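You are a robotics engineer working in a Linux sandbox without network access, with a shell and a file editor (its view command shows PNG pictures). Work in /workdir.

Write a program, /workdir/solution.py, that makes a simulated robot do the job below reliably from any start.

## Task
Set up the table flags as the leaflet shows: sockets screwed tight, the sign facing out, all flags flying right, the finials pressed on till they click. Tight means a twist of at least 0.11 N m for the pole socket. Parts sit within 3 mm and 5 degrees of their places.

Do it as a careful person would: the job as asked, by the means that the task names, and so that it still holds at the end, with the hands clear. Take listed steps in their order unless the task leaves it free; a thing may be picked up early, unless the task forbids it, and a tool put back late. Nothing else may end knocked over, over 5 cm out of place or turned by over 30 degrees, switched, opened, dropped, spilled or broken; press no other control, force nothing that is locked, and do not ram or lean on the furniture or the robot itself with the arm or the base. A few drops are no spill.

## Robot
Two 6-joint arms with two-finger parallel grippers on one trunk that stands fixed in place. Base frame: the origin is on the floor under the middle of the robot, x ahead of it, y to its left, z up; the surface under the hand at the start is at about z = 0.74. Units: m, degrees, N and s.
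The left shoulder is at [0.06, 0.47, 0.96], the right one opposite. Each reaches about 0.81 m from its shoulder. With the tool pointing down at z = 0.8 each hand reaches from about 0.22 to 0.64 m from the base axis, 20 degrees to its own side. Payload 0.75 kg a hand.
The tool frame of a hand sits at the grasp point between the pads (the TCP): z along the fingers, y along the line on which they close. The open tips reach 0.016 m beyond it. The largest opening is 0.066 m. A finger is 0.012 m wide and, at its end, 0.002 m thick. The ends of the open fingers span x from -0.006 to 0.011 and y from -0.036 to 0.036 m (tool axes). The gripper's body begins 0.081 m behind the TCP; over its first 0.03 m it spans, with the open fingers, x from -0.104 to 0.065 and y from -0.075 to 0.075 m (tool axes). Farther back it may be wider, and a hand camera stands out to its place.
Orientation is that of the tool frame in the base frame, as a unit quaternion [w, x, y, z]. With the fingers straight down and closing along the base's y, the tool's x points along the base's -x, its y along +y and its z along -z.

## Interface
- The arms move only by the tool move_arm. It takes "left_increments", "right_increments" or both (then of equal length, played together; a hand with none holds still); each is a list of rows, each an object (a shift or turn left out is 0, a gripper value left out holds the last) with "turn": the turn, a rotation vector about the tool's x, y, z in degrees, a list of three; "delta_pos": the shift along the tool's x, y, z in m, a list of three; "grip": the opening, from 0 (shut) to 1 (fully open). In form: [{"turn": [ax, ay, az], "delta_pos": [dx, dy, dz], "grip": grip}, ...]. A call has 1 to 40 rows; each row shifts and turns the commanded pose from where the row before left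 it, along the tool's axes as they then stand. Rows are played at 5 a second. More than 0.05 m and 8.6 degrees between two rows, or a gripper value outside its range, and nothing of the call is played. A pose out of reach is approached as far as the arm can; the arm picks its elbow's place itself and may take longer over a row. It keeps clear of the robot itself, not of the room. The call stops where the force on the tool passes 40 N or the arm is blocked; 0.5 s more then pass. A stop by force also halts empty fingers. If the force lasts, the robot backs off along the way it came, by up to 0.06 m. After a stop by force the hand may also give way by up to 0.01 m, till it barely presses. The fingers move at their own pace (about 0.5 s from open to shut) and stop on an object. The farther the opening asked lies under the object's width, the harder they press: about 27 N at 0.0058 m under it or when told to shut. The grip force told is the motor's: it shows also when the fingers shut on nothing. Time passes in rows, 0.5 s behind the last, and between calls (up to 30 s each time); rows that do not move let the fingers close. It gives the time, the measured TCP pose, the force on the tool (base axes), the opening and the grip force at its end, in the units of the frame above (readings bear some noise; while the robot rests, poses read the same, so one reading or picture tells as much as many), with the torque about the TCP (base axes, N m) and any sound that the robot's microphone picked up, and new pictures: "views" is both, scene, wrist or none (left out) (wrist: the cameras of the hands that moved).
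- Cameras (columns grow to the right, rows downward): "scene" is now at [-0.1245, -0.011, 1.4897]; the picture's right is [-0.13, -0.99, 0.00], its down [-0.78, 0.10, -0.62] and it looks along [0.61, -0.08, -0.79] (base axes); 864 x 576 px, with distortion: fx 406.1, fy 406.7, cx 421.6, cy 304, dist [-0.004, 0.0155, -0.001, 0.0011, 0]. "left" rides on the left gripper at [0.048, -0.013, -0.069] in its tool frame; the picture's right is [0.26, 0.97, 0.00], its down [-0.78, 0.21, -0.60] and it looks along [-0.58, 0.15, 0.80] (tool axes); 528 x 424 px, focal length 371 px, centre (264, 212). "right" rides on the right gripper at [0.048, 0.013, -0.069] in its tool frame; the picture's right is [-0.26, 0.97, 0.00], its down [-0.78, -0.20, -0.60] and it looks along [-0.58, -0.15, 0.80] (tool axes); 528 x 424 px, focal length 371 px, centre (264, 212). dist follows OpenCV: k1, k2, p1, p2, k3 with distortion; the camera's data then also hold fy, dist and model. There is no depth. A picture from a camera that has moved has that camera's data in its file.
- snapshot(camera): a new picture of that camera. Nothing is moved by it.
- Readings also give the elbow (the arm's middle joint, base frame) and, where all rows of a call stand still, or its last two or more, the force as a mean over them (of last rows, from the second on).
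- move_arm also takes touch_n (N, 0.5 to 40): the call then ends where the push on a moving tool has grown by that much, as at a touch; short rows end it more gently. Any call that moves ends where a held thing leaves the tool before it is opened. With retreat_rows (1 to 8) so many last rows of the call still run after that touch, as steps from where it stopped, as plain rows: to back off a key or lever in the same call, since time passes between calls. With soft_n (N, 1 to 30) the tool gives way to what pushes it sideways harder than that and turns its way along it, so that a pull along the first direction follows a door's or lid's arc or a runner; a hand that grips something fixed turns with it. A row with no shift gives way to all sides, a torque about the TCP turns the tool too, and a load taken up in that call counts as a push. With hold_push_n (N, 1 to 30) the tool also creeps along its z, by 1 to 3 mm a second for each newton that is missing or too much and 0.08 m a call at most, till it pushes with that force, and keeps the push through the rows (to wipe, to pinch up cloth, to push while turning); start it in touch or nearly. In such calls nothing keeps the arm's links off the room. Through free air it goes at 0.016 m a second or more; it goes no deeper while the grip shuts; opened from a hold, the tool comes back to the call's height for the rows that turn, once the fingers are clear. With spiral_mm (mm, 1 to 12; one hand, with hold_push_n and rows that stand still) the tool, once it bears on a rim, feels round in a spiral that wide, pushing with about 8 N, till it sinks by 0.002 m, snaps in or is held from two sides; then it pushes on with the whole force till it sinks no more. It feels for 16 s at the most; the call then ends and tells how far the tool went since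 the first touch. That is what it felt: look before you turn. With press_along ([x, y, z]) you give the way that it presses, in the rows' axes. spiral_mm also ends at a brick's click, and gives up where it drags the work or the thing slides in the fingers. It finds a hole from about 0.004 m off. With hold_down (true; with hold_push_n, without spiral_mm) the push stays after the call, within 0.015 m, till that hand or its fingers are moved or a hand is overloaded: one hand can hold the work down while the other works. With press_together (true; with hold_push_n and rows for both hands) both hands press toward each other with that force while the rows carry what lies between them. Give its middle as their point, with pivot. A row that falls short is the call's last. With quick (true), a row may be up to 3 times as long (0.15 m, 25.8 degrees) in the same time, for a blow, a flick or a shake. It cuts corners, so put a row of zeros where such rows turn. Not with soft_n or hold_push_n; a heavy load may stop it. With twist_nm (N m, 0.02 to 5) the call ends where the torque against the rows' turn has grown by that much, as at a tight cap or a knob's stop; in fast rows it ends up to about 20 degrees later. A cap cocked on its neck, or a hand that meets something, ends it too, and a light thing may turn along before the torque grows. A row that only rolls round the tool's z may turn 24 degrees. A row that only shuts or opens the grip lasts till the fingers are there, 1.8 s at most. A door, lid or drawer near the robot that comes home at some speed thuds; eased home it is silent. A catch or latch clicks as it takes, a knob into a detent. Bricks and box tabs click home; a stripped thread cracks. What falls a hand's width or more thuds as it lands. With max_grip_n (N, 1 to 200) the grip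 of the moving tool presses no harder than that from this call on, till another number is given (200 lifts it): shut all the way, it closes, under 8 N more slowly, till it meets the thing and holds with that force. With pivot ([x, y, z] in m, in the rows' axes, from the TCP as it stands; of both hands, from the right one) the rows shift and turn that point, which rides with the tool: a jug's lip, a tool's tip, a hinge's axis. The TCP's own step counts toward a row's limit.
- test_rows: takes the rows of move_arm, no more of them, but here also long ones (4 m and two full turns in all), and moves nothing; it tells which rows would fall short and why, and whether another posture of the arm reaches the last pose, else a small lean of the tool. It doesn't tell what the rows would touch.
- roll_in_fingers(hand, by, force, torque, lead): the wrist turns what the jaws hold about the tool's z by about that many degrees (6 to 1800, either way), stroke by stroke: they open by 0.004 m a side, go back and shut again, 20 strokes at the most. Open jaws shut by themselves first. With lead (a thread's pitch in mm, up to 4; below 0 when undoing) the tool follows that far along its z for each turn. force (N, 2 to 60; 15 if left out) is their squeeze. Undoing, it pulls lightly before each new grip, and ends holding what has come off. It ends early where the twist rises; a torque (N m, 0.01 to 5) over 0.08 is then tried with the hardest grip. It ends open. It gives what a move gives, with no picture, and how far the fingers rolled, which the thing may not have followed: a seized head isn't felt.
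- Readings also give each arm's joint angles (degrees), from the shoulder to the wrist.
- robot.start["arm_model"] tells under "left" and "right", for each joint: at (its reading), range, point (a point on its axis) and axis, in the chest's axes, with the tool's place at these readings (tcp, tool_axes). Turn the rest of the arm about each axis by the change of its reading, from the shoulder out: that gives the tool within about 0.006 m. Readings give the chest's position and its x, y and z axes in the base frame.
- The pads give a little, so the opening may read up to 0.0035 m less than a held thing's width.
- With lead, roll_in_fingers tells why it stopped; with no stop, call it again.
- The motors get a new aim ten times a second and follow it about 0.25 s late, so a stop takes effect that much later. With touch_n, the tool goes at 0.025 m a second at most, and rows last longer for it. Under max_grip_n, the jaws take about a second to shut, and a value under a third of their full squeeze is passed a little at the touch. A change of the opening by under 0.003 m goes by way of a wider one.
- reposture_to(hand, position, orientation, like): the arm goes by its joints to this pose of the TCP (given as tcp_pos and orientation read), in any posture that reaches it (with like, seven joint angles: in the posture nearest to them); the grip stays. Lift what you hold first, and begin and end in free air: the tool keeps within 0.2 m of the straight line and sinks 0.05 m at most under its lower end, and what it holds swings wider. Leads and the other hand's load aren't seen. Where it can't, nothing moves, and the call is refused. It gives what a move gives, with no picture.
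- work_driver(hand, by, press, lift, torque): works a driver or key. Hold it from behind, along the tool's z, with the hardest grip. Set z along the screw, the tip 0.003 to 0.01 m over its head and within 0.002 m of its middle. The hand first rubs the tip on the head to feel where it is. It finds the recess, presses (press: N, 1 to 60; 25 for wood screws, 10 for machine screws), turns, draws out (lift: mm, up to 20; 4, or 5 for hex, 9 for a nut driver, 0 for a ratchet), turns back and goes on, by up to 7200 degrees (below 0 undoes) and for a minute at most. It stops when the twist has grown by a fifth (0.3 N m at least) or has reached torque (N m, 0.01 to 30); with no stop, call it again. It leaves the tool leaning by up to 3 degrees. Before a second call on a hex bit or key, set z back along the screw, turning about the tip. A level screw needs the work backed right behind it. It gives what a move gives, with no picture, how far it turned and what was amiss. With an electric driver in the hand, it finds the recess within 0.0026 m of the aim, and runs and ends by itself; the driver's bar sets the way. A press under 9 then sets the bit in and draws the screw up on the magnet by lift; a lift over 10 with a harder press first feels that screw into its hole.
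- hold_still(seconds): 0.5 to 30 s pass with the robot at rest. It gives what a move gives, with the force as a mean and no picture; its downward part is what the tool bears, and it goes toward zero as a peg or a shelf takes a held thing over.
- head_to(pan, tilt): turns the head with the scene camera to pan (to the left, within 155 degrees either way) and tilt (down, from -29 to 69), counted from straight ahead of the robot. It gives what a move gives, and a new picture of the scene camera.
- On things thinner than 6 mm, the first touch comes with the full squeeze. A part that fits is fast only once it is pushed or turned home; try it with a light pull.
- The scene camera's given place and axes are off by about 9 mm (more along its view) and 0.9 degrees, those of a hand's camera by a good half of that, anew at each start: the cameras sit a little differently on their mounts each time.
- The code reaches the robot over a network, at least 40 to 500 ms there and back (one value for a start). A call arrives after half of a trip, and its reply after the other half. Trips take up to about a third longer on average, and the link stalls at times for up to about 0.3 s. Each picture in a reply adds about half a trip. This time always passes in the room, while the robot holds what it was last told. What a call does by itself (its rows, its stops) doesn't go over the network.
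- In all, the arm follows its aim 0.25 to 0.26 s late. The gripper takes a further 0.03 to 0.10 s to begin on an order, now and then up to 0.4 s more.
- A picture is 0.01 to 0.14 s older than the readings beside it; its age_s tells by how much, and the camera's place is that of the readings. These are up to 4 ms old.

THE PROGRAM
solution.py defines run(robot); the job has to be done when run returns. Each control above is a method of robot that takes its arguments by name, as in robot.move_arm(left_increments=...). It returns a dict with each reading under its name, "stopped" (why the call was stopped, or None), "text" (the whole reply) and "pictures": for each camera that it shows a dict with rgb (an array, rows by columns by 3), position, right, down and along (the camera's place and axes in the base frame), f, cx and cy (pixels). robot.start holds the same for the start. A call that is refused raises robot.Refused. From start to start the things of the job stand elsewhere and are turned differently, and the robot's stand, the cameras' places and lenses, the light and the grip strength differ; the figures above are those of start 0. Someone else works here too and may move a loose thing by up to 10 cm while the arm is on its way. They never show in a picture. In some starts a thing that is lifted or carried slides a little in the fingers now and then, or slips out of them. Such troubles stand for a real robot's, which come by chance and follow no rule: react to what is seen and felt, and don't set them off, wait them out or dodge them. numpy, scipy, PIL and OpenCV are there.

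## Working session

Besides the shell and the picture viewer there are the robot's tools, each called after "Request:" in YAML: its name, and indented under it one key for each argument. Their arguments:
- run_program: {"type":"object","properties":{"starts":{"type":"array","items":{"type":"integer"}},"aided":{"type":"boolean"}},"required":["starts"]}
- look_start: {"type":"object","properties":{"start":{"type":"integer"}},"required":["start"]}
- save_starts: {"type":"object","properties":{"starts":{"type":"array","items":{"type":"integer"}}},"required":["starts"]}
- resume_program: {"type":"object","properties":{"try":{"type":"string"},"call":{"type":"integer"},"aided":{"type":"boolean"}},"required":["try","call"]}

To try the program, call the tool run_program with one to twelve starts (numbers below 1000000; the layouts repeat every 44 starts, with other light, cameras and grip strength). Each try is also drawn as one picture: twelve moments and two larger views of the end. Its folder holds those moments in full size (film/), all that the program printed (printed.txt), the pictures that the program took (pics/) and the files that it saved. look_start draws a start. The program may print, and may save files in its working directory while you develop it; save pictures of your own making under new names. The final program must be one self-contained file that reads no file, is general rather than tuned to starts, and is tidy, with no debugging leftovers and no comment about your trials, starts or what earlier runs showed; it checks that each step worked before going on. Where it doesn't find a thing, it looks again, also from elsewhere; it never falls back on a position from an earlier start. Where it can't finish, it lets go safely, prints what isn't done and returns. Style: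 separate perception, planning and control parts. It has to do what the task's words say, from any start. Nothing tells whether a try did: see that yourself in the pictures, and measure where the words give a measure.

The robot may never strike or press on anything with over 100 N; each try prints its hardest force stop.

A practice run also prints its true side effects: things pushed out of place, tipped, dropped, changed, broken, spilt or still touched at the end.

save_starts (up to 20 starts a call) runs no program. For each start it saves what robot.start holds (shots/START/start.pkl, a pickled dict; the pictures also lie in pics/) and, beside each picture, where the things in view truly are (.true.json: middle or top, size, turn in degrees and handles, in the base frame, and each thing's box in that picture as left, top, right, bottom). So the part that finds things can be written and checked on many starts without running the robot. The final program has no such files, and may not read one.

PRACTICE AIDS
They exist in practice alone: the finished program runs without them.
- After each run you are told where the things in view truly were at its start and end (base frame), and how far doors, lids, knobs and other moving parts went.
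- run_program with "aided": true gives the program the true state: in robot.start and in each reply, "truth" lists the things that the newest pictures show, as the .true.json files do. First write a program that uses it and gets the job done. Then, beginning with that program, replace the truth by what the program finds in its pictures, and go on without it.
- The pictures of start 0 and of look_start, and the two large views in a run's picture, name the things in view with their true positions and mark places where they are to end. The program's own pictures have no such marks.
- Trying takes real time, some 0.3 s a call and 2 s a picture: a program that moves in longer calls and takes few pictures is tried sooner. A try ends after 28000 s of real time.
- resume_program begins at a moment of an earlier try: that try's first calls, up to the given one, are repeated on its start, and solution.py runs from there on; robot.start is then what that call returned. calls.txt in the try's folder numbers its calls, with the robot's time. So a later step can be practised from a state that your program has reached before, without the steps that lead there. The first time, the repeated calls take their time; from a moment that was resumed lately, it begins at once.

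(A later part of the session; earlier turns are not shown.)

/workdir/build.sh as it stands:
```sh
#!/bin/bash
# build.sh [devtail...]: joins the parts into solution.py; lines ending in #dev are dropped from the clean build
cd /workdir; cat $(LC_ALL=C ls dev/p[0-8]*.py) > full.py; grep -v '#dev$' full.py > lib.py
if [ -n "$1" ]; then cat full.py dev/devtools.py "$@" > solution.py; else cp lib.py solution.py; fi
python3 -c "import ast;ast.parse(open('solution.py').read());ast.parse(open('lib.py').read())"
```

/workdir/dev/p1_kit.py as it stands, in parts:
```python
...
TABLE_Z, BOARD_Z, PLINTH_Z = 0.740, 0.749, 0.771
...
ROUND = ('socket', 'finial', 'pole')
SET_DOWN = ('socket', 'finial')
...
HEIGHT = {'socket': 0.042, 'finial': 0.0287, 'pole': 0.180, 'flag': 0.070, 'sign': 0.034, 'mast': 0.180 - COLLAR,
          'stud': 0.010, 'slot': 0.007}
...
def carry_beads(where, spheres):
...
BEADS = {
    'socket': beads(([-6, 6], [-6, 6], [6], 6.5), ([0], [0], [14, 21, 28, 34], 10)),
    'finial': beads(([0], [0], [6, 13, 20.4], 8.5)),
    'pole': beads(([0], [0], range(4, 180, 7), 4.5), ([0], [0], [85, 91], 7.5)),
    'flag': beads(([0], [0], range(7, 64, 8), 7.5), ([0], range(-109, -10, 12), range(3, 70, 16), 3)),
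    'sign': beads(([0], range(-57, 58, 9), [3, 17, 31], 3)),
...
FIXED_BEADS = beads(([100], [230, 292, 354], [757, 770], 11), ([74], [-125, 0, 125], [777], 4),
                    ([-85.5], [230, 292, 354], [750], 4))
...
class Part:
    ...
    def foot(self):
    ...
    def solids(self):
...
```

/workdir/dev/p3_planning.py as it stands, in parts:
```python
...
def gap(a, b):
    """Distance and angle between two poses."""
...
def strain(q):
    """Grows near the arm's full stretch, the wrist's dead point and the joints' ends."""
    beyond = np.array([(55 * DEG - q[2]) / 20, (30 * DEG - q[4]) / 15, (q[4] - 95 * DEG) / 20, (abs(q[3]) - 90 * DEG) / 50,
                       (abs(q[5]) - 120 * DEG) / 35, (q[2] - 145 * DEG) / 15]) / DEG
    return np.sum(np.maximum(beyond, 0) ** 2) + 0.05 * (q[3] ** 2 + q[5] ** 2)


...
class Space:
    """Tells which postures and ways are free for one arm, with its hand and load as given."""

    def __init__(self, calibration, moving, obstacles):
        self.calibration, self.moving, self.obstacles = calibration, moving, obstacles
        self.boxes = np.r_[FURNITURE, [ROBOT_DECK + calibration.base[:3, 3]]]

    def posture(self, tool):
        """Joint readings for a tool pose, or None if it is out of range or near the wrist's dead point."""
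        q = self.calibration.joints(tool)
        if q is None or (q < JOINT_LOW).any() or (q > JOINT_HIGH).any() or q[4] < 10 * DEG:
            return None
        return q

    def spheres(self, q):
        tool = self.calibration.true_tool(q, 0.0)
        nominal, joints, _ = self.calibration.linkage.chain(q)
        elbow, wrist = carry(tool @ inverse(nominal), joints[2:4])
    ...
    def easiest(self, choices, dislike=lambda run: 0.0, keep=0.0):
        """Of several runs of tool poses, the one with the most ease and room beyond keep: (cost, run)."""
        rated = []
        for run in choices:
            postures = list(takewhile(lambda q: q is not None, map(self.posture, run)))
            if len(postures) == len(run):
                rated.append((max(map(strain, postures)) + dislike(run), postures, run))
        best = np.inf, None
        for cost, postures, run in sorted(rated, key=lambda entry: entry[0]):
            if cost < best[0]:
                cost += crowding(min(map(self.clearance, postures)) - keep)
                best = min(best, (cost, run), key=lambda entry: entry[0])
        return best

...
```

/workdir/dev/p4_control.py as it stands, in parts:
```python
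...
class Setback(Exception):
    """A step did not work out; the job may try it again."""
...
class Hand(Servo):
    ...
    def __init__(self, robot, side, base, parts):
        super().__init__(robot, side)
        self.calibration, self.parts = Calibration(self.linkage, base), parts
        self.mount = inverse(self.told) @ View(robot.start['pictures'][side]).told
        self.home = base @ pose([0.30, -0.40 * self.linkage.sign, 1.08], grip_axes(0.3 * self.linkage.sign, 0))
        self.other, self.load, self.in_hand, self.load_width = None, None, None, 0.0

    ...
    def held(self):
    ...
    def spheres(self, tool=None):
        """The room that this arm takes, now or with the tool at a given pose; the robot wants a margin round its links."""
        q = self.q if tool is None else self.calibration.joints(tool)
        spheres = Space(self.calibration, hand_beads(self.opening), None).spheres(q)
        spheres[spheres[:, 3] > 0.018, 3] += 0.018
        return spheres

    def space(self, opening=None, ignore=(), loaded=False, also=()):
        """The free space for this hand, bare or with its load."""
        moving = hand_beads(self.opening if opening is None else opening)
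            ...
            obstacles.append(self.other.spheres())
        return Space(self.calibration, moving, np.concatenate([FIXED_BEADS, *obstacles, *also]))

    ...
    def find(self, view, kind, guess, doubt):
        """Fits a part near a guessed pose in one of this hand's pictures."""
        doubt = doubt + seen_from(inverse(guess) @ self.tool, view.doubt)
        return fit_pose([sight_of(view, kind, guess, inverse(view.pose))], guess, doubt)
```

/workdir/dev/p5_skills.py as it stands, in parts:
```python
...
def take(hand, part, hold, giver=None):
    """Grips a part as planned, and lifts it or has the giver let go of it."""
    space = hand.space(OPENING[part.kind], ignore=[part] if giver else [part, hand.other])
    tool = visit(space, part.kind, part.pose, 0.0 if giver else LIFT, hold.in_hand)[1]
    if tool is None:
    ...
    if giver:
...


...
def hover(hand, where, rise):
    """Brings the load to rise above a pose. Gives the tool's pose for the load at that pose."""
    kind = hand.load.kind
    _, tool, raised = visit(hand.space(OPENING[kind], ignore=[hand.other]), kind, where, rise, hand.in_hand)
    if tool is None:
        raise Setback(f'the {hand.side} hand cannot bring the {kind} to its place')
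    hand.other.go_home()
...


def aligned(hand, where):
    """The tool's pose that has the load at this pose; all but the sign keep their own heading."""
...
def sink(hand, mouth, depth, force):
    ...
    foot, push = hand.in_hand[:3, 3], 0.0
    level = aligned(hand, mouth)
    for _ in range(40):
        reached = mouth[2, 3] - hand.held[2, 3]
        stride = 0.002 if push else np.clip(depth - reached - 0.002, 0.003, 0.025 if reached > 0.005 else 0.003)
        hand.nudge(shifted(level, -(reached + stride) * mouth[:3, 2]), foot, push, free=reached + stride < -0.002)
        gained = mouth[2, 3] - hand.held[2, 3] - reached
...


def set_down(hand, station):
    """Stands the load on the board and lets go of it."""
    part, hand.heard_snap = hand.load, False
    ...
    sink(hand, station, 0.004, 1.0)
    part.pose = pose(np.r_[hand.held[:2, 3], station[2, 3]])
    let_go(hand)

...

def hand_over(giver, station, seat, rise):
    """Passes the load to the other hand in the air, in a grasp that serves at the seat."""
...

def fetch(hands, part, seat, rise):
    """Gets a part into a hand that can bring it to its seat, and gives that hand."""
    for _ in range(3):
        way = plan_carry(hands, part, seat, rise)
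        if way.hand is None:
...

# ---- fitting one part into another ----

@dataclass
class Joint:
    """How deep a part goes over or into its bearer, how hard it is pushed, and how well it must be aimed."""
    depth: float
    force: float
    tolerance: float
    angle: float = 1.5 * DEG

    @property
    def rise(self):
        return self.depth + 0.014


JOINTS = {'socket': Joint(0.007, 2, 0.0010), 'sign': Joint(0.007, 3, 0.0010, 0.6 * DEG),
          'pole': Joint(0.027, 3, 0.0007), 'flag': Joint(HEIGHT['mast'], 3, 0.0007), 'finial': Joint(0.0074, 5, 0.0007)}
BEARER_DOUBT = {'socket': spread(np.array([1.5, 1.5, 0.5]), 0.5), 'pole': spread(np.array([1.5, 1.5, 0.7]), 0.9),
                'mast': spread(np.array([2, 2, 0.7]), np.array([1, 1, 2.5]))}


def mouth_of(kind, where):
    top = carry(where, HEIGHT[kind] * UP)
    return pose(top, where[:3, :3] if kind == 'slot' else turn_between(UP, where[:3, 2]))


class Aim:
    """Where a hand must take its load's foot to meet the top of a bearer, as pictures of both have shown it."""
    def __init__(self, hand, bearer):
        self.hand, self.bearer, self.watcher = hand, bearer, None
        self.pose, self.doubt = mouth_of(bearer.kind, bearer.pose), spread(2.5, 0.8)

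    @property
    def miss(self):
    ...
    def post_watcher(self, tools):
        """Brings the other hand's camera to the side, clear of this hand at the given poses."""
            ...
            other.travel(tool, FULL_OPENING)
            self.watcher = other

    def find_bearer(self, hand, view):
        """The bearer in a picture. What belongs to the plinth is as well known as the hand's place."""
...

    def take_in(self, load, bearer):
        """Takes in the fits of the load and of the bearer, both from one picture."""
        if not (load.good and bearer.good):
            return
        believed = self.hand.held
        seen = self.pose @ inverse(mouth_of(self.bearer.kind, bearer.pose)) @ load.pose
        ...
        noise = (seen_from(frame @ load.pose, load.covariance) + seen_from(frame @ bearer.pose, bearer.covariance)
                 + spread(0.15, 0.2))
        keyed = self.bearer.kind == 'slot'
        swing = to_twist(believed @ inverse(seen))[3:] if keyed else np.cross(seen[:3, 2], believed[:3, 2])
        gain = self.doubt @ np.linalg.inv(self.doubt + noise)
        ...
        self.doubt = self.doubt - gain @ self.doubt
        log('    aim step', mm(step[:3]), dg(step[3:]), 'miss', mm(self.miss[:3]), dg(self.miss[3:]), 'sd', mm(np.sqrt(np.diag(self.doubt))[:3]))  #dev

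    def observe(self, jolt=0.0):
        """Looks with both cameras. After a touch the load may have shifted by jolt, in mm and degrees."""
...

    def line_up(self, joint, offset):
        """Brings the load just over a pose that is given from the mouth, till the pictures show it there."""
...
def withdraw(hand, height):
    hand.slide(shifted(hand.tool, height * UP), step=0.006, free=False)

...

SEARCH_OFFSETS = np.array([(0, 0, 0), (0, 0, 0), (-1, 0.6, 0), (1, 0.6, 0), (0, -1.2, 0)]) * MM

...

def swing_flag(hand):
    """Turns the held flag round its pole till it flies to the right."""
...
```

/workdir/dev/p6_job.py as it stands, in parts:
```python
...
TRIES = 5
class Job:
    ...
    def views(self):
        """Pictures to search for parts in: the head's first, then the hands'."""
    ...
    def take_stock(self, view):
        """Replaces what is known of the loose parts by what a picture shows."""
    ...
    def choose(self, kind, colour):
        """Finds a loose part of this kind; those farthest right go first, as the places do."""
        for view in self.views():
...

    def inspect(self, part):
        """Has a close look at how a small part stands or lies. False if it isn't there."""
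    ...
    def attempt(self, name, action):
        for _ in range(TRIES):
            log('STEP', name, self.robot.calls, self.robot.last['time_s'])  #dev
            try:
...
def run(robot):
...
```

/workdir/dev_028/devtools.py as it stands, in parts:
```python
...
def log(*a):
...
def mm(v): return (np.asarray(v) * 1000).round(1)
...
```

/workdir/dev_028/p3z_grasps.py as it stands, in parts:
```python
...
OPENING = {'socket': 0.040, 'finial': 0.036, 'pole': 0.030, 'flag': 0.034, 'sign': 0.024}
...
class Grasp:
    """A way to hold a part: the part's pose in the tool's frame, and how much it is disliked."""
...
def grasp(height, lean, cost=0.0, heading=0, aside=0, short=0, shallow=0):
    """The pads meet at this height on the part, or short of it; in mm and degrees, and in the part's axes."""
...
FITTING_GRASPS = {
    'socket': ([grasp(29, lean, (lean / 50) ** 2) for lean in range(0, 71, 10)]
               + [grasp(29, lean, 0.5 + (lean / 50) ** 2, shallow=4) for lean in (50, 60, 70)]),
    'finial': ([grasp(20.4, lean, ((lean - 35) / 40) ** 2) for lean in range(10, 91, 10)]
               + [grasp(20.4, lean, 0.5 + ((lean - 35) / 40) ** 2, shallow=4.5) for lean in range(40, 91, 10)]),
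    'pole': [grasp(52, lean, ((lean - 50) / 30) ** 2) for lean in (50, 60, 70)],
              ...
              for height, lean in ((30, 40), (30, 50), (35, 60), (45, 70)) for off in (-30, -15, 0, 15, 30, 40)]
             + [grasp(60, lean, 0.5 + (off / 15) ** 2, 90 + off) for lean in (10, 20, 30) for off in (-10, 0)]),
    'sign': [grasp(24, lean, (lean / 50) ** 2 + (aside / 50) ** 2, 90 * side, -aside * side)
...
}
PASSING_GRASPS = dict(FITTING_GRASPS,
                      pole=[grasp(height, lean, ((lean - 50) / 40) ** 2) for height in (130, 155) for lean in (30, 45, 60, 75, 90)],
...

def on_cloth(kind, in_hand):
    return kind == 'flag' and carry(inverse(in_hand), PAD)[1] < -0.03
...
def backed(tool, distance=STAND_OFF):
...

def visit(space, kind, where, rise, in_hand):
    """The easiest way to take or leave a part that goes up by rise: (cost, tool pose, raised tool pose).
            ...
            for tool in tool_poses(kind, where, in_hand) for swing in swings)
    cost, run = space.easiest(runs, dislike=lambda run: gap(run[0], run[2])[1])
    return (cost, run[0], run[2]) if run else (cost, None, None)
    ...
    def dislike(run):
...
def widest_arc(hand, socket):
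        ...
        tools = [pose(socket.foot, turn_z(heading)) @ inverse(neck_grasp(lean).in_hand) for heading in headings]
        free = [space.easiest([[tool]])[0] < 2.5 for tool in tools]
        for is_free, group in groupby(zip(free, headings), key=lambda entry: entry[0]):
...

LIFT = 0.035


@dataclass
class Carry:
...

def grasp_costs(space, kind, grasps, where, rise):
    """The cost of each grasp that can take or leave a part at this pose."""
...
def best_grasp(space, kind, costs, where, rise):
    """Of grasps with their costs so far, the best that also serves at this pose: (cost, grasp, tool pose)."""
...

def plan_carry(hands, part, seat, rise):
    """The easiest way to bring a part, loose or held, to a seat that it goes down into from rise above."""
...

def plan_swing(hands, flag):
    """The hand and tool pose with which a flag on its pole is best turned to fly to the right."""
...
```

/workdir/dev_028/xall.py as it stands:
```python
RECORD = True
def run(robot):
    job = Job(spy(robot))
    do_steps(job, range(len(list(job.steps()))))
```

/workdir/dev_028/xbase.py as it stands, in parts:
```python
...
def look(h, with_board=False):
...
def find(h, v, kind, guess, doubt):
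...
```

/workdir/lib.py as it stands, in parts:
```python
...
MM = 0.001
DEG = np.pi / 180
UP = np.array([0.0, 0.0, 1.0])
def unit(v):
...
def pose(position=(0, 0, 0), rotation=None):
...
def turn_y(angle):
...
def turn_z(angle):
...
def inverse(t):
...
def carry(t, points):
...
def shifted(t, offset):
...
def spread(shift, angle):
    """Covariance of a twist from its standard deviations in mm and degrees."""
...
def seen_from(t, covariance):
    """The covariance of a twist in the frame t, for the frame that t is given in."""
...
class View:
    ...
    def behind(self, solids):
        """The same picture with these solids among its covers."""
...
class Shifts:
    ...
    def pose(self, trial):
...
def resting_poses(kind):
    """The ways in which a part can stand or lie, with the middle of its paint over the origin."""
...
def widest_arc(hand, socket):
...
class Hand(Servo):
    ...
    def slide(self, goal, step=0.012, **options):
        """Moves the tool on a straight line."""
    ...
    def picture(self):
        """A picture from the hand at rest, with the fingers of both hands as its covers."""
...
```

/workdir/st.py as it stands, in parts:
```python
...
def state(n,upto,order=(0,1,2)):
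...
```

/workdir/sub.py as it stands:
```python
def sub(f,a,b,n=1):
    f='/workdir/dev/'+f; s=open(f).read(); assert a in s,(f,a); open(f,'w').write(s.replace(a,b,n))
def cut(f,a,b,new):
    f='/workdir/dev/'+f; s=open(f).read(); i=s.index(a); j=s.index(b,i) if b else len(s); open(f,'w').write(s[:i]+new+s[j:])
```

View /workdir/v/a.png

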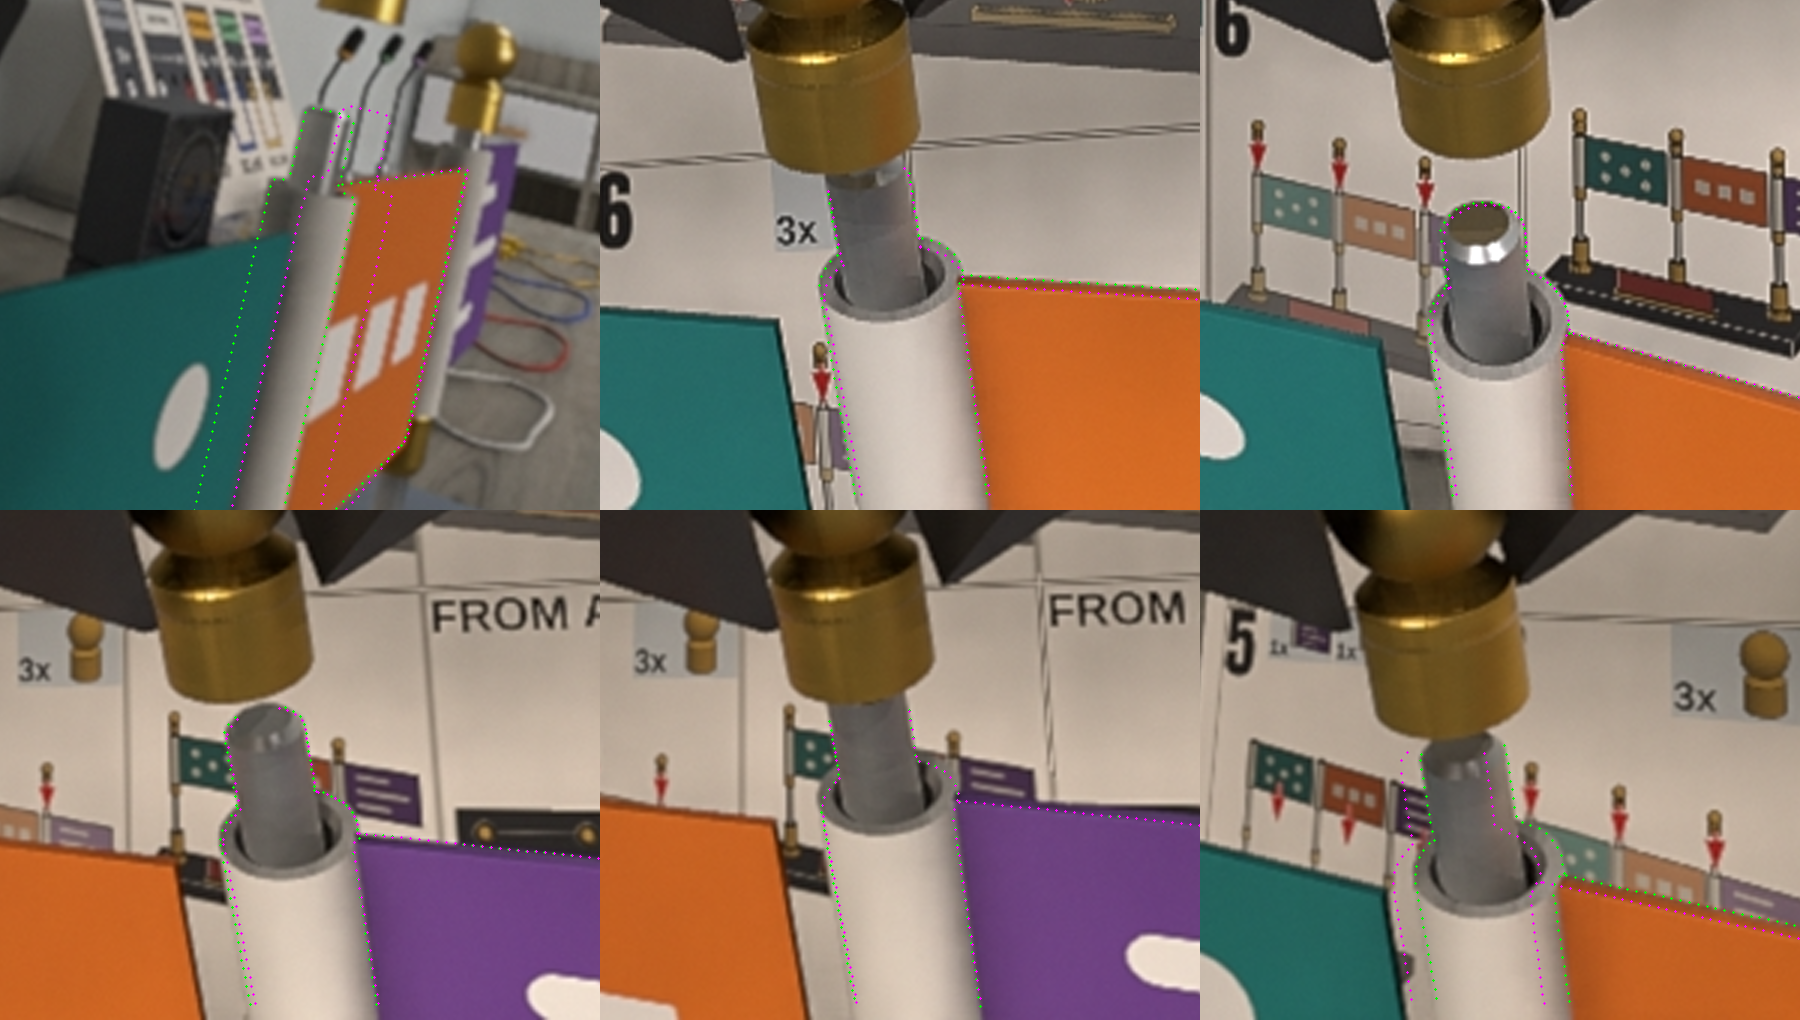

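```bash
cd /workdir; python3 - <<'E'
from sub import *
sub('p4_control.py','''        doubt = doubt + seen_from(inverse(guess) @ self.tool, view.doubt)
        return''','''        doubt = doubt + seen_from(inverse(guess) @ self.tool, view.doubt)
        view = view.behind([solid for part in self.parts for solid in part.solids()
                            if part.fitted and np.linalg.norm((part.foot - guess[:3, 3])[:2]) > 0.03])
        return''')
sub('p3_planning.py',"(abs(q[5]) - 120 * DEG) / 35, (q[2] - 145 * DEG) / 15]) / DEG","(abs(q[5]) - 120 * DEG) / 35, (q[2] - 145 * DEG) / 15, (34 * DEG - q[2]) / 6]) / DEG")
sub('p3z_grasps.py',"[grasp(60, lean, 0.5 + (off / 15) ** 2, 90 + off) for lean in (10, 20, 30) for off in (-10, 0)]),","""[grasp(height, lean, cost + (off / 15) ** 2, 90 + off) for off in (-10, 0)
                for height, lean, cost in ((60, 10, 0.5), (60, 20, 0.5), (60, 30, 0.5), (62, 39, 1.5))]),""")
cut('p3z_grasps.py',"PASSING_GRASPS = ","def on_cloth",'''ODD_LEANS = (-110, -90, -70, -50, -40, -30, -20, 80, 100)
PASSING_GRASPS = {
    'socket': FITTING_GRASPS['socket'] + [grasp(29, lean, 1 + (lean / 70) ** 2, shallow=4) for lean in ODD_LEANS],
    'finial': FITTING_GRASPS['finial'] + [grasp(20.4, lean, 1 + (lean / 70) ** 2, shallow=4.5) for lean in ODD_LEANS],
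    'pole': [grasp(height, lean, ((lean - 50) / 40) ** 2) for height in (130, 155) for lean in (30, 45, 60, 75, 90)],
    'flag': [grasp(58, lean, 0.0, 90, -80) for lean in (0, 15, 30, 45)],
    'sign': FITTING_GRASPS['sign'],
}


''')
sub('p3z_grasps.py',"def visit(space, kind, where, rise, in_hand):","def visit(space, kind, where, rise, in_hand, keep=0.0):")
sub('p3z_grasps.py',"dislike=lambda run: gap(run[0], run[2])[1])","lambda run: gap(run[0], run[2])[1], keep)")
sub('p3z_grasps.py',"LIFT = 0.035\n","LIFT = 0.035\n# Once a part is held, a way may pass this much closer to things than a plan would.\nLENIENCE = 0.003\n")
cut('p3z_grasps.py',"@dataclass\nclass Carry","def grasp_costs",'''@dataclass
class Carry:
    """How a part gets to its place: the hand that takes it and, if it must be gripped anew, where and how."""
    cost: float = np.inf
    hand: object = None
    hold: Grasp = None
    station: np.ndarray = None
    next_holds: dict = None


def stations(part, base, parts, lying=False):
    """Poses between the two arms at which a part can be gripped anew: on the board, or in the air."""
    middle = base[1, 3]
    if part.kind not in SET_DOWN:
        return [pose([base[0, 3] + x, middle + y, z], turn_z(yaw * DEG)) for x, y, z in
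                product((0.24, 0.30), (-0.06, 0, 0.06), (0.86,)) for yaw in ((0,) if part.kind in ROUND else (-20, 0, 20))]
    spots = [np.array([x, middle + y, BOARD_Z]) for x, y in product((-0.125, -0.085, -0.045), (-0.1, -0.05, 0, 0.05, 0.1, 0.2))]
    others = np.concatenate([FIXED_BEADS] + [carry_beads(other.pose, BEADS[other.kind]) for other in parts if other is not part])
    spots = [spot for spot in spots if cdist([spot], others[:, :3]).min() > 0.045]
    if lying:
        return [shifted(rest, spot) for spot in spots[::2] for rest, _ in resting_poses(part.kind)[1::2]]
    return [pose(spot) for spot in spots]


''')
cut('p3z_grasps.py',"def plan_carry","def plan_swing",'''def plan_passing(part, giver, taker, next_holds, extra, limit, lying=False):
    """The easiest way, if it costs under limit, for the giver to bring a part to where the taker gets one of these holds."""
    kind, best = part.kind, Carry(limit)
    least = extra + min((cost + hold.cost for hold, cost in next_holds.items()), default=np.inf)
    if least >= limit or taker.load is part and taker is not giver:
        return Carry()
    space, lift = giver.space(OPENING[kind], ignore=[part, giver.other]), LIFT if kind in SET_DOWN else 0.0
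    if giver.load is part:
        picks = {Grasp(giver.in_hand, 0.0): 0.0}
    else:
        picks = grasp_costs(space, kind, PASSING_GRASPS[kind], part.pose, LIFT)
    for station in stations(part, giver.calibration.base, giver.parts, lying):
        first, hold, tool = best_grasp(space, kind, picks, station, lift)
        if first + least < best.cost:
            there = [] if kind in SET_DOWN else [giver.spheres(tool), giver.spheres(backed(tool))]
            second = best_grasp(taker.space(OPENING[kind], ignore=[part, taker.other], also=there), kind, next_holds, station, lift)[0]
            best = min(best, Carry(first + extra + second, giver, hold, station, next_holds), key=lambda way: way.cost)
    return best if best.hand else Carry()


def plan_carry(hands, part, seat, rise):
    """The easiest way to bring a part, loose or held, to a seat that it goes down into from rise above."""
    kind, best = part.kind, Carry()
    holder = next((hand for hand in hands if hand.load is part), None)
    spaces = {hand: hand.space(OPENING[kind], ignore=[part, hand.other]) for hand in hands}
    if holder and not on_cloth(kind, holder.in_hand):
        if np.isfinite(visit(spaces[holder], kind, seat, rise, holder.in_hand, -LENIENCE)[0]):
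            return Carry(0.0, holder)
    fits = {hand: grasp_costs(spaces[hand], kind, FITTING_GRASPS[kind], seat, rise) for hand in hands}
    for hand in [] if holder else hands:
        cost, hold, _ = best_grasp(spaces[hand], kind, fits[hand], part.pose, LIFT)
        best = min(best, Carry(cost, hand, hold), key=lambda way: way.cost)
    pairs = [(giver, taker) for giver, taker in product(hands, hands) if giver is not taker or kind in SET_DOWN]
    detours = [(giver, taker, fits[taker], 2.0, False) for giver, taker in pairs]
    if kind in SET_DOWN and not part.upright:
        detours += [(giver, taker, fits[taker], 4.0, True) for giver, taker in pairs]
    if kind not in SET_DOWN and holder:
        detours += [(holder, holder.other, dict.fromkeys(FITTING_GRASPS[kind] + PASSING_GRASPS[kind], 0.0), 30.0, False)]
    for giver, taker, next_holds, extra, lying in detours:
        best = min(best, plan_passing(part, giver, taker, next_holds, extra, best.cost, lying), key=lambda way: way.cost)
    return best


''')
sub('p5_skills.py',"kind, where, rise, hand.in_hand)\n    if tool is None:\n        raise Setback(f'the {hand.side} hand cannot bring","kind, where, rise, hand.in_hand, -LENIENCE)\n    if tool is None:\n        raise Setback(f'the {hand.side} hand cannot bring")
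sub('p5_skills.py',"0.0 if giver else LIFT, hold.in_hand)[1]","0.0 if giver else LIFT, hold.in_hand, -LENIENCE)[1]")
sub('p5_skills.py',"    level = aligned(hand, mouth)\n","    level, up = aligned(hand, mouth), mouth[:3, 2] if mouth[2, 2] > 0.9 else UP\n")
sub('p5_skills.py',"-(reached + stride) * mouth[:3, 2])","-(reached + stride) * up)")
sub('p5_skills.py','"""Stands the load on the board and lets go of it."""','"""Puts the load on the board and lets go of it."""')
sub('p5_skills.py',"part.pose = pose(np.r_[hand.held[:2, 3], station[2, 3]])","part.pose = pose(np.r_[hand.held[:2, 3], station[2, 3]], station[:3, :3])")
cut('p5_skills.py',"def hand_over","def fetch",'''def hand_over(giver, station, next_holds):
    """Passes the load to the other hand in the air, in the easiest of the given holds."""
    part, taker = giver.load, giver.other
    hover(giver, station, 0.0)
    space = taker.space(OPENING[part.kind], ignore=[part], also=[giver.spheres(backed(giver.tool))])
    hold = best_grasp(space, part.kind, next_holds, part.pose, 0.0)[1]
    if hold is None:
        raise Setback(f'the {taker.side} hand cannot take the {part.kind} over')
    take(taker, part, hold, giver)


''')
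cut('p5_skills.py',"    for _ in range(3):\n        way = plan_carry","# ---- fitting one",'''    for _ in range(5):
        way = plan_carry(hands, part, seat, rise)
        if way.hand is None:
            raise Setback(f'neither hand can bring the {part.kind} to its place')
        log('plan', part.kind, '%.1f' % way.cost, way.hand.side, way.station is not None and mm(way.station[:3, 3]))  #dev
        if way.hand.load is not part:
            take(way.hand, part, way.hold)
        elif way.station is None:
            return way.hand
        elif part.kind in SET_DOWN:
            set_down(way.hand, way.station)
        else:
            hand_over(way.hand, way.station, way.next_holds)
    raise Setback(f'the {part.kind} could not be passed on')


''')
sub('p5_skills.py',"    for _ in range(5):\n        way = plan_carry","    for _ in range(7):\n        way = plan_carry")
cut('p6_job.py','''        """Finds a loose part of this kind;''',"    def inspect",'''        """Finds a loose part of this kind. Those farthest right go first, as the places do, and lying ones last."""
        for view in self.views():
            self.take_stock(view)
            loose = [part for part in self.parts if (part.kind, part.colour) == (kind, colour) and not part.fitted]
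            lying = None
            for part in sorted(loose, key=lambda part: part.foot[1]):
                if kind not in SET_DOWN or self.inspect(part):
                    if part.upright:
                        return part
                    lying = lying or part
            if lying:
                return lying
        raise Setback(f'no {kind} is to be found')

''')
E
./build.sh;  python3 sweep.py socket,sign,pole,flag,finial 10 21 9 15 7 2 0 19 > s1.txt & python3 sweep.py socket,sign,pole,flag,finial 12 1 3 5 43 6 14 8 > s2.txt; wait; cat s1.txt s2.txt
```

```text
10 [0.338 0.   ] so0:r1.1 so1:l0.7 so2:l0.0 si1:r2.6 po0:l0.6 po1:l0.8 po2:l0.9 fl0:r0.7 fl1:r1.9 fl2:r3.4* fi0:l2.0 fi1:l1.6 fi2:l0.5
21 [ 0.388 -0.15 ] so0:r0.2 so1:l2.1 so2:l0.4 si1:r0.7 po0:r0.5 po1:l0.8 po2:l0.5 fl0:r0.8 fl1:r2.0 fl2:r1.4 fi0:r0.2 fi1:r1.5 fi2:l1.3
9 [ 0.388 -0.1  ] so0:r0.5 so1:l0.9 so2:l0.1 si1:r0.6 po0:r1.2 po1:l0.4 po2:l0.5 fl0:r0.7 fl1:r1.9 fl2:r2.7 fi0:r0.1 fi1:r1.5 fi2:l0.5
15 [ 0.388 -0.05 ] so0:l2.1* so1:l0.6 so2:l0.1 si1:r0.6 po0:l1.6 po1:l0.5 po2:l0.6 fl0:r0.7 fl1:r1.9 fl2:r3.3* fi0:r0.2 fi1:l1.4 fi2:l1.1
7 [0.388 0.   ] so0:l1.7 so1:l0.6 so2:l0.0 si1:l0.9 po0:l0.5 po1:l0.6 po2:l0.7 fl0:r0.7 fl1:r2.1 fl2:r3.3* fi0:r0.6 fi1:l0.8 fi2:l0.7
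2 [0.388 0.05 ] so0:l1.0 so1:l0.3 so2:l0.0 si1:l0.6 po0:l0.5 po1:l0.7 po2:l0.8 fl0:r0.8 fl1:r2.8 fl2:r3.3* fi0:l1.6 fi1:l0.6 fi2:l0.5
0 [ 0.438 -0.15 ] so0:r0.4 so1:r0.9 so2:l0.6 si1:r0.7 po0:r0.8 po1:l2.6* po2:l0.4 fl0:r0.8 fl1:r1.9 fl2:r2.8 fi0:r0.1 fi1:r0.1 fi2:l1.1
19 [ 0.438 -0.1  ] so0:r1.9 so1:l1.8 so2:l0.3 si1:r0.7 po0:l2.6* po1:l0.5 po2:l0.4 fl0:r0.8 fl1:r1.9 fl2:r3.6* fi0:r0.1 fi1:r0.2 fi2:l1.1
12 [ 0.438 -0.05 ] so0:l3.0* so1:l0.9 so2:l0.1 si1:r0.9 po0:l2.6* po1:l0.4 po2:l0.5 fl0:r0.9 fl1:r2.1 fl2:r3.3* fi0:r0.2 fi1:l1.2 fi2:l0.7
1 [0.438 0.   ] so0:l2.0* so1:l0.6 so2:l0.0 si1:l1.1 po0:l1.0 po1:l0.5 po2:l0.5 fl0:r1.0 fl1:r2.9 fl2:r3.3* fi0:l2.5* fi1:l0.7 fi2:l0.4
3 [0.438 0.05 ] so0:l1.2 so1:l0.3 so2:l0.0 si1:l0.9 po0:l0.4 po1:l0.5 po2:l0.6 fl0:r1.3 fl1:-inf fl2:r3.3* fi0:l2.9 fi1:l1.0 fi2:l0.7
5 [ 0.488 -0.15 ] so0:r0.2 so1:l2.1* so2:l1.0 si1:r0.7 po0:l2.5* po1:l2.5* po2:l0.3 fl0:r1.0 fl1:r2.1 fl2:r3.9* fi0:r0.1 fi1:r0.2 fi2:l1.3
43 [ 0.488 -0.1  ] so0:l2.5* so1:l2.2* so2:l0.6 si1:r0.9 po0:l2.5* po1:l1.5 po2:l0.4 fl0:r1.1 fl1:r2.5 fl2:r3.9* fi0:l2.4* fi1:l3.3* fi2:l0.9
6 [ 0.488 -0.05 ] so0:l2.1* so1:l1.7 so2:l0.3 si1:r1.3 po0:l2.5* po1:l0.4 po2:l0.4 fl0:r1.3 fl1:r3.1 fl2:r3.7* fi0:r0.2 fi1:l2.5* fi2:l0.5
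14 [0.488 0.   ] so0:l2.7* so1:l1.0 so2:l0.2 si1:l1.6 po0:l2.5* po1:l0.4 po2:l0.4 fl0:r1.8 fl1:-inf fl2:r3.7* fi0:l2.5* fi1:l1.4 fi2:l0.5
8 [ 0.538 -0.05 ] so0:l2.2* so1:l2.7* so2:l0.7 si1:r2.2 po0:l2.5* po1:l1.4 po2:l0.4 fl0:r2.9 fl1:r11.1* fl2:r3.8* fi0:l2.4* fi1:l2.8* fi2:l1.7
```

```bash
cd /workdir; python3 - <<'E'
from sub import *
sub('p4_control.py',"spheres[spheres[:, 3] > 0.018, 3] += 0.018","spheres[spheres[:, 3] > 0.03, 3] += 0.018")
sub('p3_planning.py','''    """Tells which postures and ways are free for one arm, with its hand and load as given."""

    def __init__(self, calibration, moving, obstacles):
        self.calibration, self.moving, self.obstacles = calibration, moving, obstacles
''','''    """Tells which postures and ways are free for one arm, with its hand and load as given.

    Whim adds chance to the costs, so that a step that has failed is tried in another way.
    """
    chance = np.random.default_rng(0)

    def __init__(self, calibration, moving, obstacles, whim=0.0):
        self.calibration, self.moving, self.obstacles, self.whim = calibration, moving, obstacles, whim
''')
sub('p3_planning.py',"rated.append((max(map(strain, postures)) + dislike(run), postures, run))","cost = max(map(strain, postures)) + dislike(run) + self.whim * self.chance.random()\n                rated.append((cost, postures, run))")
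sub('p4_control.py',"np.concatenate([FIXED_BEADS, *obstacles, *also]))","np.concatenate([FIXED_BEADS, *obstacles, *also]), self.whim)")
sub('p4_control.py',"self.other, self.load, self.in_hand, self.load_width = None, None, None, 0.0","self.other, self.load, self.in_hand, self.load_width, self.whim = None, None, None, 0.0, 0.0")
sub('p6_job.py',"        for _ in range(TRIES):\n","        for count in range(TRIES):\n            for hand in self.hands:\n                hand.whim = min(count, 2)\n")
sub('p3z_grasps.py',"free = [space.easiest([[tool]])[0] < 2.5 for tool in tools]","free = [space.easiest([[tool]])[0] < 3 + space.whim for tool in tools]")
E
./build.sh;  python3 sweep.py flag 10 21 9 15 7 2 0 19 > s1.txt & python3 sweep.py flag 12 1 3 5 43 6 14 8 > s2.txt; wait; cat s1.txt s2.txt
```

```text
10 [0.338 0.   ] fl0:r0.7 fl1:r1.9 fl2:r3.2*
21 [ 0.388 -0.15 ] fl0:r0.8 fl1:r2.0 fl2:r1.4
9 [ 0.388 -0.1  ] fl0:r0.7 fl1:r1.9 fl2:r2.7
15 [ 0.388 -0.05 ] fl0:r0.7 fl1:r1.9 fl2:r3.0*
7 [0.388 0.   ] fl0:r0.7 fl1:r2.1 fl2:r3.0*
2 [0.388 0.05 ] fl0:r0.8 fl1:r2.8 fl2:r3.0*
0 [ 0.438 -0.15 ] fl0:r0.8 fl1:r1.9 fl2:r2.8
19 [ 0.438 -0.1  ] fl0:r0.8 fl1:r1.9 fl2:r3.0*
12 [ 0.438 -0.05 ] fl0:r0.9 fl1:r2.1 fl2:r2.9*
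1 [0.438 0.   ] fl0:r1.0 fl1:r2.9 fl2:r2.9*
3 [0.438 0.05 ] fl0:r1.3 fl1:r3.1* fl2:r2.9*
5 [ 0.488 -0.15 ] fl0:r1.0 fl1:r2.1 fl2:r3.5*
43 [ 0.488 -0.1  ] fl0:r1.1 fl1:r2.5 fl2:r3.2*
6 [ 0.488 -0.05 ] fl0:r1.3 fl1:r3.1 fl2:r3.0*
14 [0.488 0.   ] fl0:r1.8 fl1:r2.8* fl2:r3.0*
8 [ 0.538 -0.05 ] fl0:r2.9 fl1:r11.1* fl2:r3.4*
```

```bash
cd /workdir; cat > t.py <<'E'
from st import *
import time
cases=[(4,'finial',(-31,424),87),(8,'finial',(-53,423),113),(16,'socket',(17,454),97),(26,'socket',(-15,448),97),(29,'finial',(-96,424),88),(31,'finial',(-175,339),86),(41,'finial',(-171,334),116),(42,'finial',(-174,170),88),(43,'finial',(-173,320),114)]
for n,kind,xy,tilt in cases[int(sys.argv[1])::2]:
    hands,part,seat,rise,parts=state(n,(kind,2)); out=[]; t=time.time()
    heads=range(0,360,45) if tilt<100 else ([60,90,120] if xy[1]>400 else [150,180,210])
    for hd in heads:
        R=turn_z(hd*DEG)@turn_y(tilt*DEG); c=np.r_[np.array(xy)*MM,{87:.7478,88:.7478,86:.7478,97:.752}.get(tilt,.751)]
        part.pose=pose(c-R[:,2]*HEIGHT[kind]/2,R)
        w=plan_carry(hands,part,seat,rise)
        out.append('%d:%s%.1f%s'%(hd,w.hand.side[0] if w.hand else '-',w.cost,'' if w.station is None else '*' if w.station[2,2]>.9 else 'L'))
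    print(n,kind,' '.join(out),'%.0fs'%((time.time()-t)/len(heads)),flush=True)
if sys.argv[1]=='1':
  for n in (10,5,14,8):
    for k in range(3):
        hands,part,seat,rise,parts=state(n,('socket',k)); part.pose=seat
        a=max((widest_arc(h,part) for h in hands),key=lambda a:a.merit); print(n,k,a.hand.side,a.lean,np.round([(a.low-a.outward)/DEG,(a.high-a.outward)/DEG]))
E
python3 t.py 0 > s1.txt & python3 t.py 1 > s2.txt; wait; cat s1.txt s2.txt; grep -h '^arc' runs/028_start8/dev.txt
```

```text
4 finial 0:-inf 45:l13.1L 90:l2.1 135:l12.9L 180:-inf 225:-inf 270:l3.7 315:-inf 2s
16 socket 0:l3.6 45:l2.5 90:l2.5 135:l3.5 180:l3.5 225:l3.3 270:l3.6 315:l10.2L 1s
29 finial 0:-inf 45:l13.0L 90:l2.3 135:l12.7L 180:-inf 225:-inf 270:l3.8 315:-inf 1s
41 finial 150:-inf 180:-inf 210:-inf 1s
43 finial 150:l12.7L 180:l12.7L 210:l12.5L 2s
8 finial 60:l3.6 90:l3.0 120:l3.7 2s
26 socket 0:l3.0 45:l2.6 90:l2.6 135:l2.7 180:l9.9L 225:l4.2 270:l3.1 315:l10.3L 1s
31 finial 0:l3.5 45:-inf 90:-inf 135:l12.4L 180:l4.1 225:l12.5L 270:-inf 315:-inf 2s
42 finial 0:l3.8 45:-inf 90:-inf 135:l12.8L 180:l3.3 225:l12.9L 270:-inf 315:-inf 1s
10 0 right 0 [-100.  100.]
10 1 left 0 [-100.  100.]
10 2 left 0 [-100.  100.]
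5 0 right 0 [-100.  100.]
5 1 right 10 [-90.  90.]
5 2 right 40 [-45.  45.]
14 0 right 20 [-75.  75.]
14 1 left 40 [-35.  35.]
14 2 left 20 [-75.  75.]
8 0 right 30 [-65.  65.]
8 1 right 40 [-35.  35.]
8 2 left 40 [-40.  40.]
arc right [-70.  70.] 30
arc right [-35.  40.] 40
arc left [-45.  45.] 40
```

```bash
cd /workdir; python3 - <<'E'
from sub import *
cut('p3z_grasps.py',"ODD_LEANS = ","    'pole': [grasp(height, lean, ((lean - 50) / 40)",'''ODD_LEANS = (-110, -90, -70, -50, -40, -30, -20, 80, 100)
PASSING_GRASPS = {
    'socket': FITTING_GRASPS['socket'] + [grasp(29, lean, 1 + abs(lean) / 70, shallow=4) for lean in ODD_LEANS],
    'finial': FITTING_GRASPS['finial'] + [grasp(20.4, lean, 1 + abs(lean) / 70, shallow=4.5)
                                          for lean in ODD_LEANS + (-140, -125, 115, 130, 145)],
''')
E
./build.sh; sed -i 's/^if sys.argv\[1\]==.1.:/if 0:/; s/heads=range(0,360,45) if tilt<100 else (\(.*\))$/heads=\1/' t.py; python3 t.py 0 > s1.txt & python3 t.py 1 > s2.txt; wait; cat s1.txt s2.txt
```

```text
4 finial 60:l2.1 90:l2.1 120:l2.2 1s
16 socket 60:l2.5 90:l2.5 120:l2.7 1s
29 finial 60:l2.3 90:l2.3 120:l2.4 1s
41 finial 150:l12.5L 180:l12.1L 210:l12.5L 2s
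43 finial 150:l11.8L 180:l11.8L 210:l11.9L 3s
8 finial 60:l3.6 90:l3.0 120:l3.7 2s
26 socket 60:l2.5 90:l2.6 120:l2.6 1s
31 finial 150:l5.4 180:l4.1 210:l3.8 4s
42 finial 150:l4.1 180:l3.3 210:l2.8 2s
```

```bash
cd /workdir; python3 - <<'E'
from sub import *
sub('p5_skills.py',"        self.pose, self.doubt = mouth_of(bearer.kind, bearer.pose), spread(2.5, 0.8)\n","        self.pose, self.doubt = mouth_of(bearer.kind, bearer.pose), spread(2.5, 0.8)\n        self.ray, self.depth_doubt = np.array([1.0, 0, 0]), 0.001\n")
sub('p5_skills.py',"            self.watcher = other\n","            self.watcher, self.ray = other, unit(self.bearer.top - carry(tool, other.mount[:3, 3]))\n")
sub('p5_skills.py','''    def take_in(self, load, bearer):
        """Takes in the fits of the load and of the bearer, both from one picture."""
        if not (load.good and bearer.good):
            return
''','''    def take_in(self, load, bearer, blur=np.zeros(3)):
        """Takes in the fits of the load and of the bearer from one picture, with more doubt along blur. True if they served."""
        if not (load.good and bearer.good):
            return False
''')
sub('p5_skills.py',"                 + spread(0.15, 0.2))\n","                 + spread(0.15, 0.2))\n        noise[:3, :3] += np.outer(blur, blur)\n")
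sub('p5_skills.py',"mm(np.sqrt(np.diag(self.doubt))[:3]))  #dev\n","mm(np.sqrt(np.diag(self.doubt))[:3]))  #dev\n        return True\n")
cut('p5_skills.py',"    def observe(self","    def line_up",'''    def glance(self, jolt=0.0):
        """Looks with the holding hand's camera. After a touch the load may have shifted by jolt, in mm and degrees."""
        hand, before = self.hand, self.hand.held
        view = hand.look()
        self.pose = hand.held @ inverse(before) @ self.pose
        shift, swing = gap(before, hand.held)
        self.doubt = self.doubt + spread(0.6 + jolt + shift / MM, 0.3 + jolt + swing / DEG)
        if self.take_in(replace(view.load_fit, pose=hand.held), self.find_bearer(hand, view)):
            self.depth_doubt = 0.004

    def glance_from_behind(self):
        """Under a tall load the bearer is out of the holding hand's picture, so the hand steps back for a look."""
        hand = self.hand
        start = shifted(hand.tool, (self.pose[2, 3] + 0.010 - hand.held[2, 3]) * UP)
        back, space = -unit(start[:3, 2] * [1, 1, 0]), hand.space(loaded=True)
        runs = [[shifted(start, share * distance * back) for share in (0.25, 0.5, 0.75, 1)] for distance in (0.11, 0.08)]
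        run = space.easiest(runs, lambda run: -30 * gap(start, run[-1])[0])[1]
        if run:
            hand.slide(start)
            hand.slide(run[-1])
            self.glance(jolt=1.0)
            hand.slide(start)

    def observe(self, jolt=0.0):
        """Looks with both cameras."""
        hand, watcher = self.hand, self.watcher
        self.glance(jolt)
        if watcher:
            view = watcher.look()
            bearer = self.find_bearer(watcher, view.behind(hand.load.solids()))
            guess = mouth_of(self.bearer.kind, bearer.pose) @ inverse(self.pose) @ hand.held
            load = watcher.find(view, hand.load.kind, guess, spread(2.0 + jolt / 2, 1.0 + jolt))
            self.take_in(load, bearer, self.depth_doubt * self.ray)

''')
cut('p5_skills.py',"SEARCH_OFFSETS = ","def swing_flag",'''# Along and across the watching camera's line of sight.
SEARCH_OFFSETS = np.array([(0, 0, 0), (0, 0, 0), (1.2, 0, 0), (-1.2, 0, 0), (0, 1, 0), (0, -1, 0)]) * MM


def mate(hand, bearer, seat):
    """Puts the load over or into its bearer, and keeps hold of it. Gives the hand that has the best view of it."""
    kind, hand.heard_snap = hand.load.kind, False
    joint = JOINTS[kind]
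    seated = hover(hand, seat, joint.rise)
    aim = Aim(hand, bearer)
    aim.post_watcher([seated, backed(seated)])
    try:
        for count, offset in enumerate(carry(pose(rotation=turn_z(np.arctan2(aim.ray[1], aim.ray[0]))), SEARCH_OFFSETS)):
            if kind == 'pole' and count < 2:
                aim.glance_from_behind()
            aim.observe(jolt=0.5)
            if (slot_in if kind == 'sign' else plug)(aim, joint, offset):
                return aim.watcher if aim.watcher and kind == 'sign' else hand
        raise Setback(f'the {kind} does not go onto the {bearer.kind}')
    except Setback:
        if hand.load:
            withdraw(hand, aim.pose[2, 3] + 0.014 - hand.held[2, 3])
        raise


''')
sub('p5_skills.py',"    hand.slide(shifted(hand.tool, height * UP), step=0.006, free=False)","    hand.slide(shifted(hand.tool, max(height, 0.002) * UP), step=0.006, free=False)")
sub('xall.py',"RECORD = True","RECORD = True")
E
./build.sh dev/xbase.py dev/xall.py; df -h /workdir | tail -1; du -sh runs
```

```text
/dev/vda        252G  3.3G   78G   4% /
1.7G	runs
```

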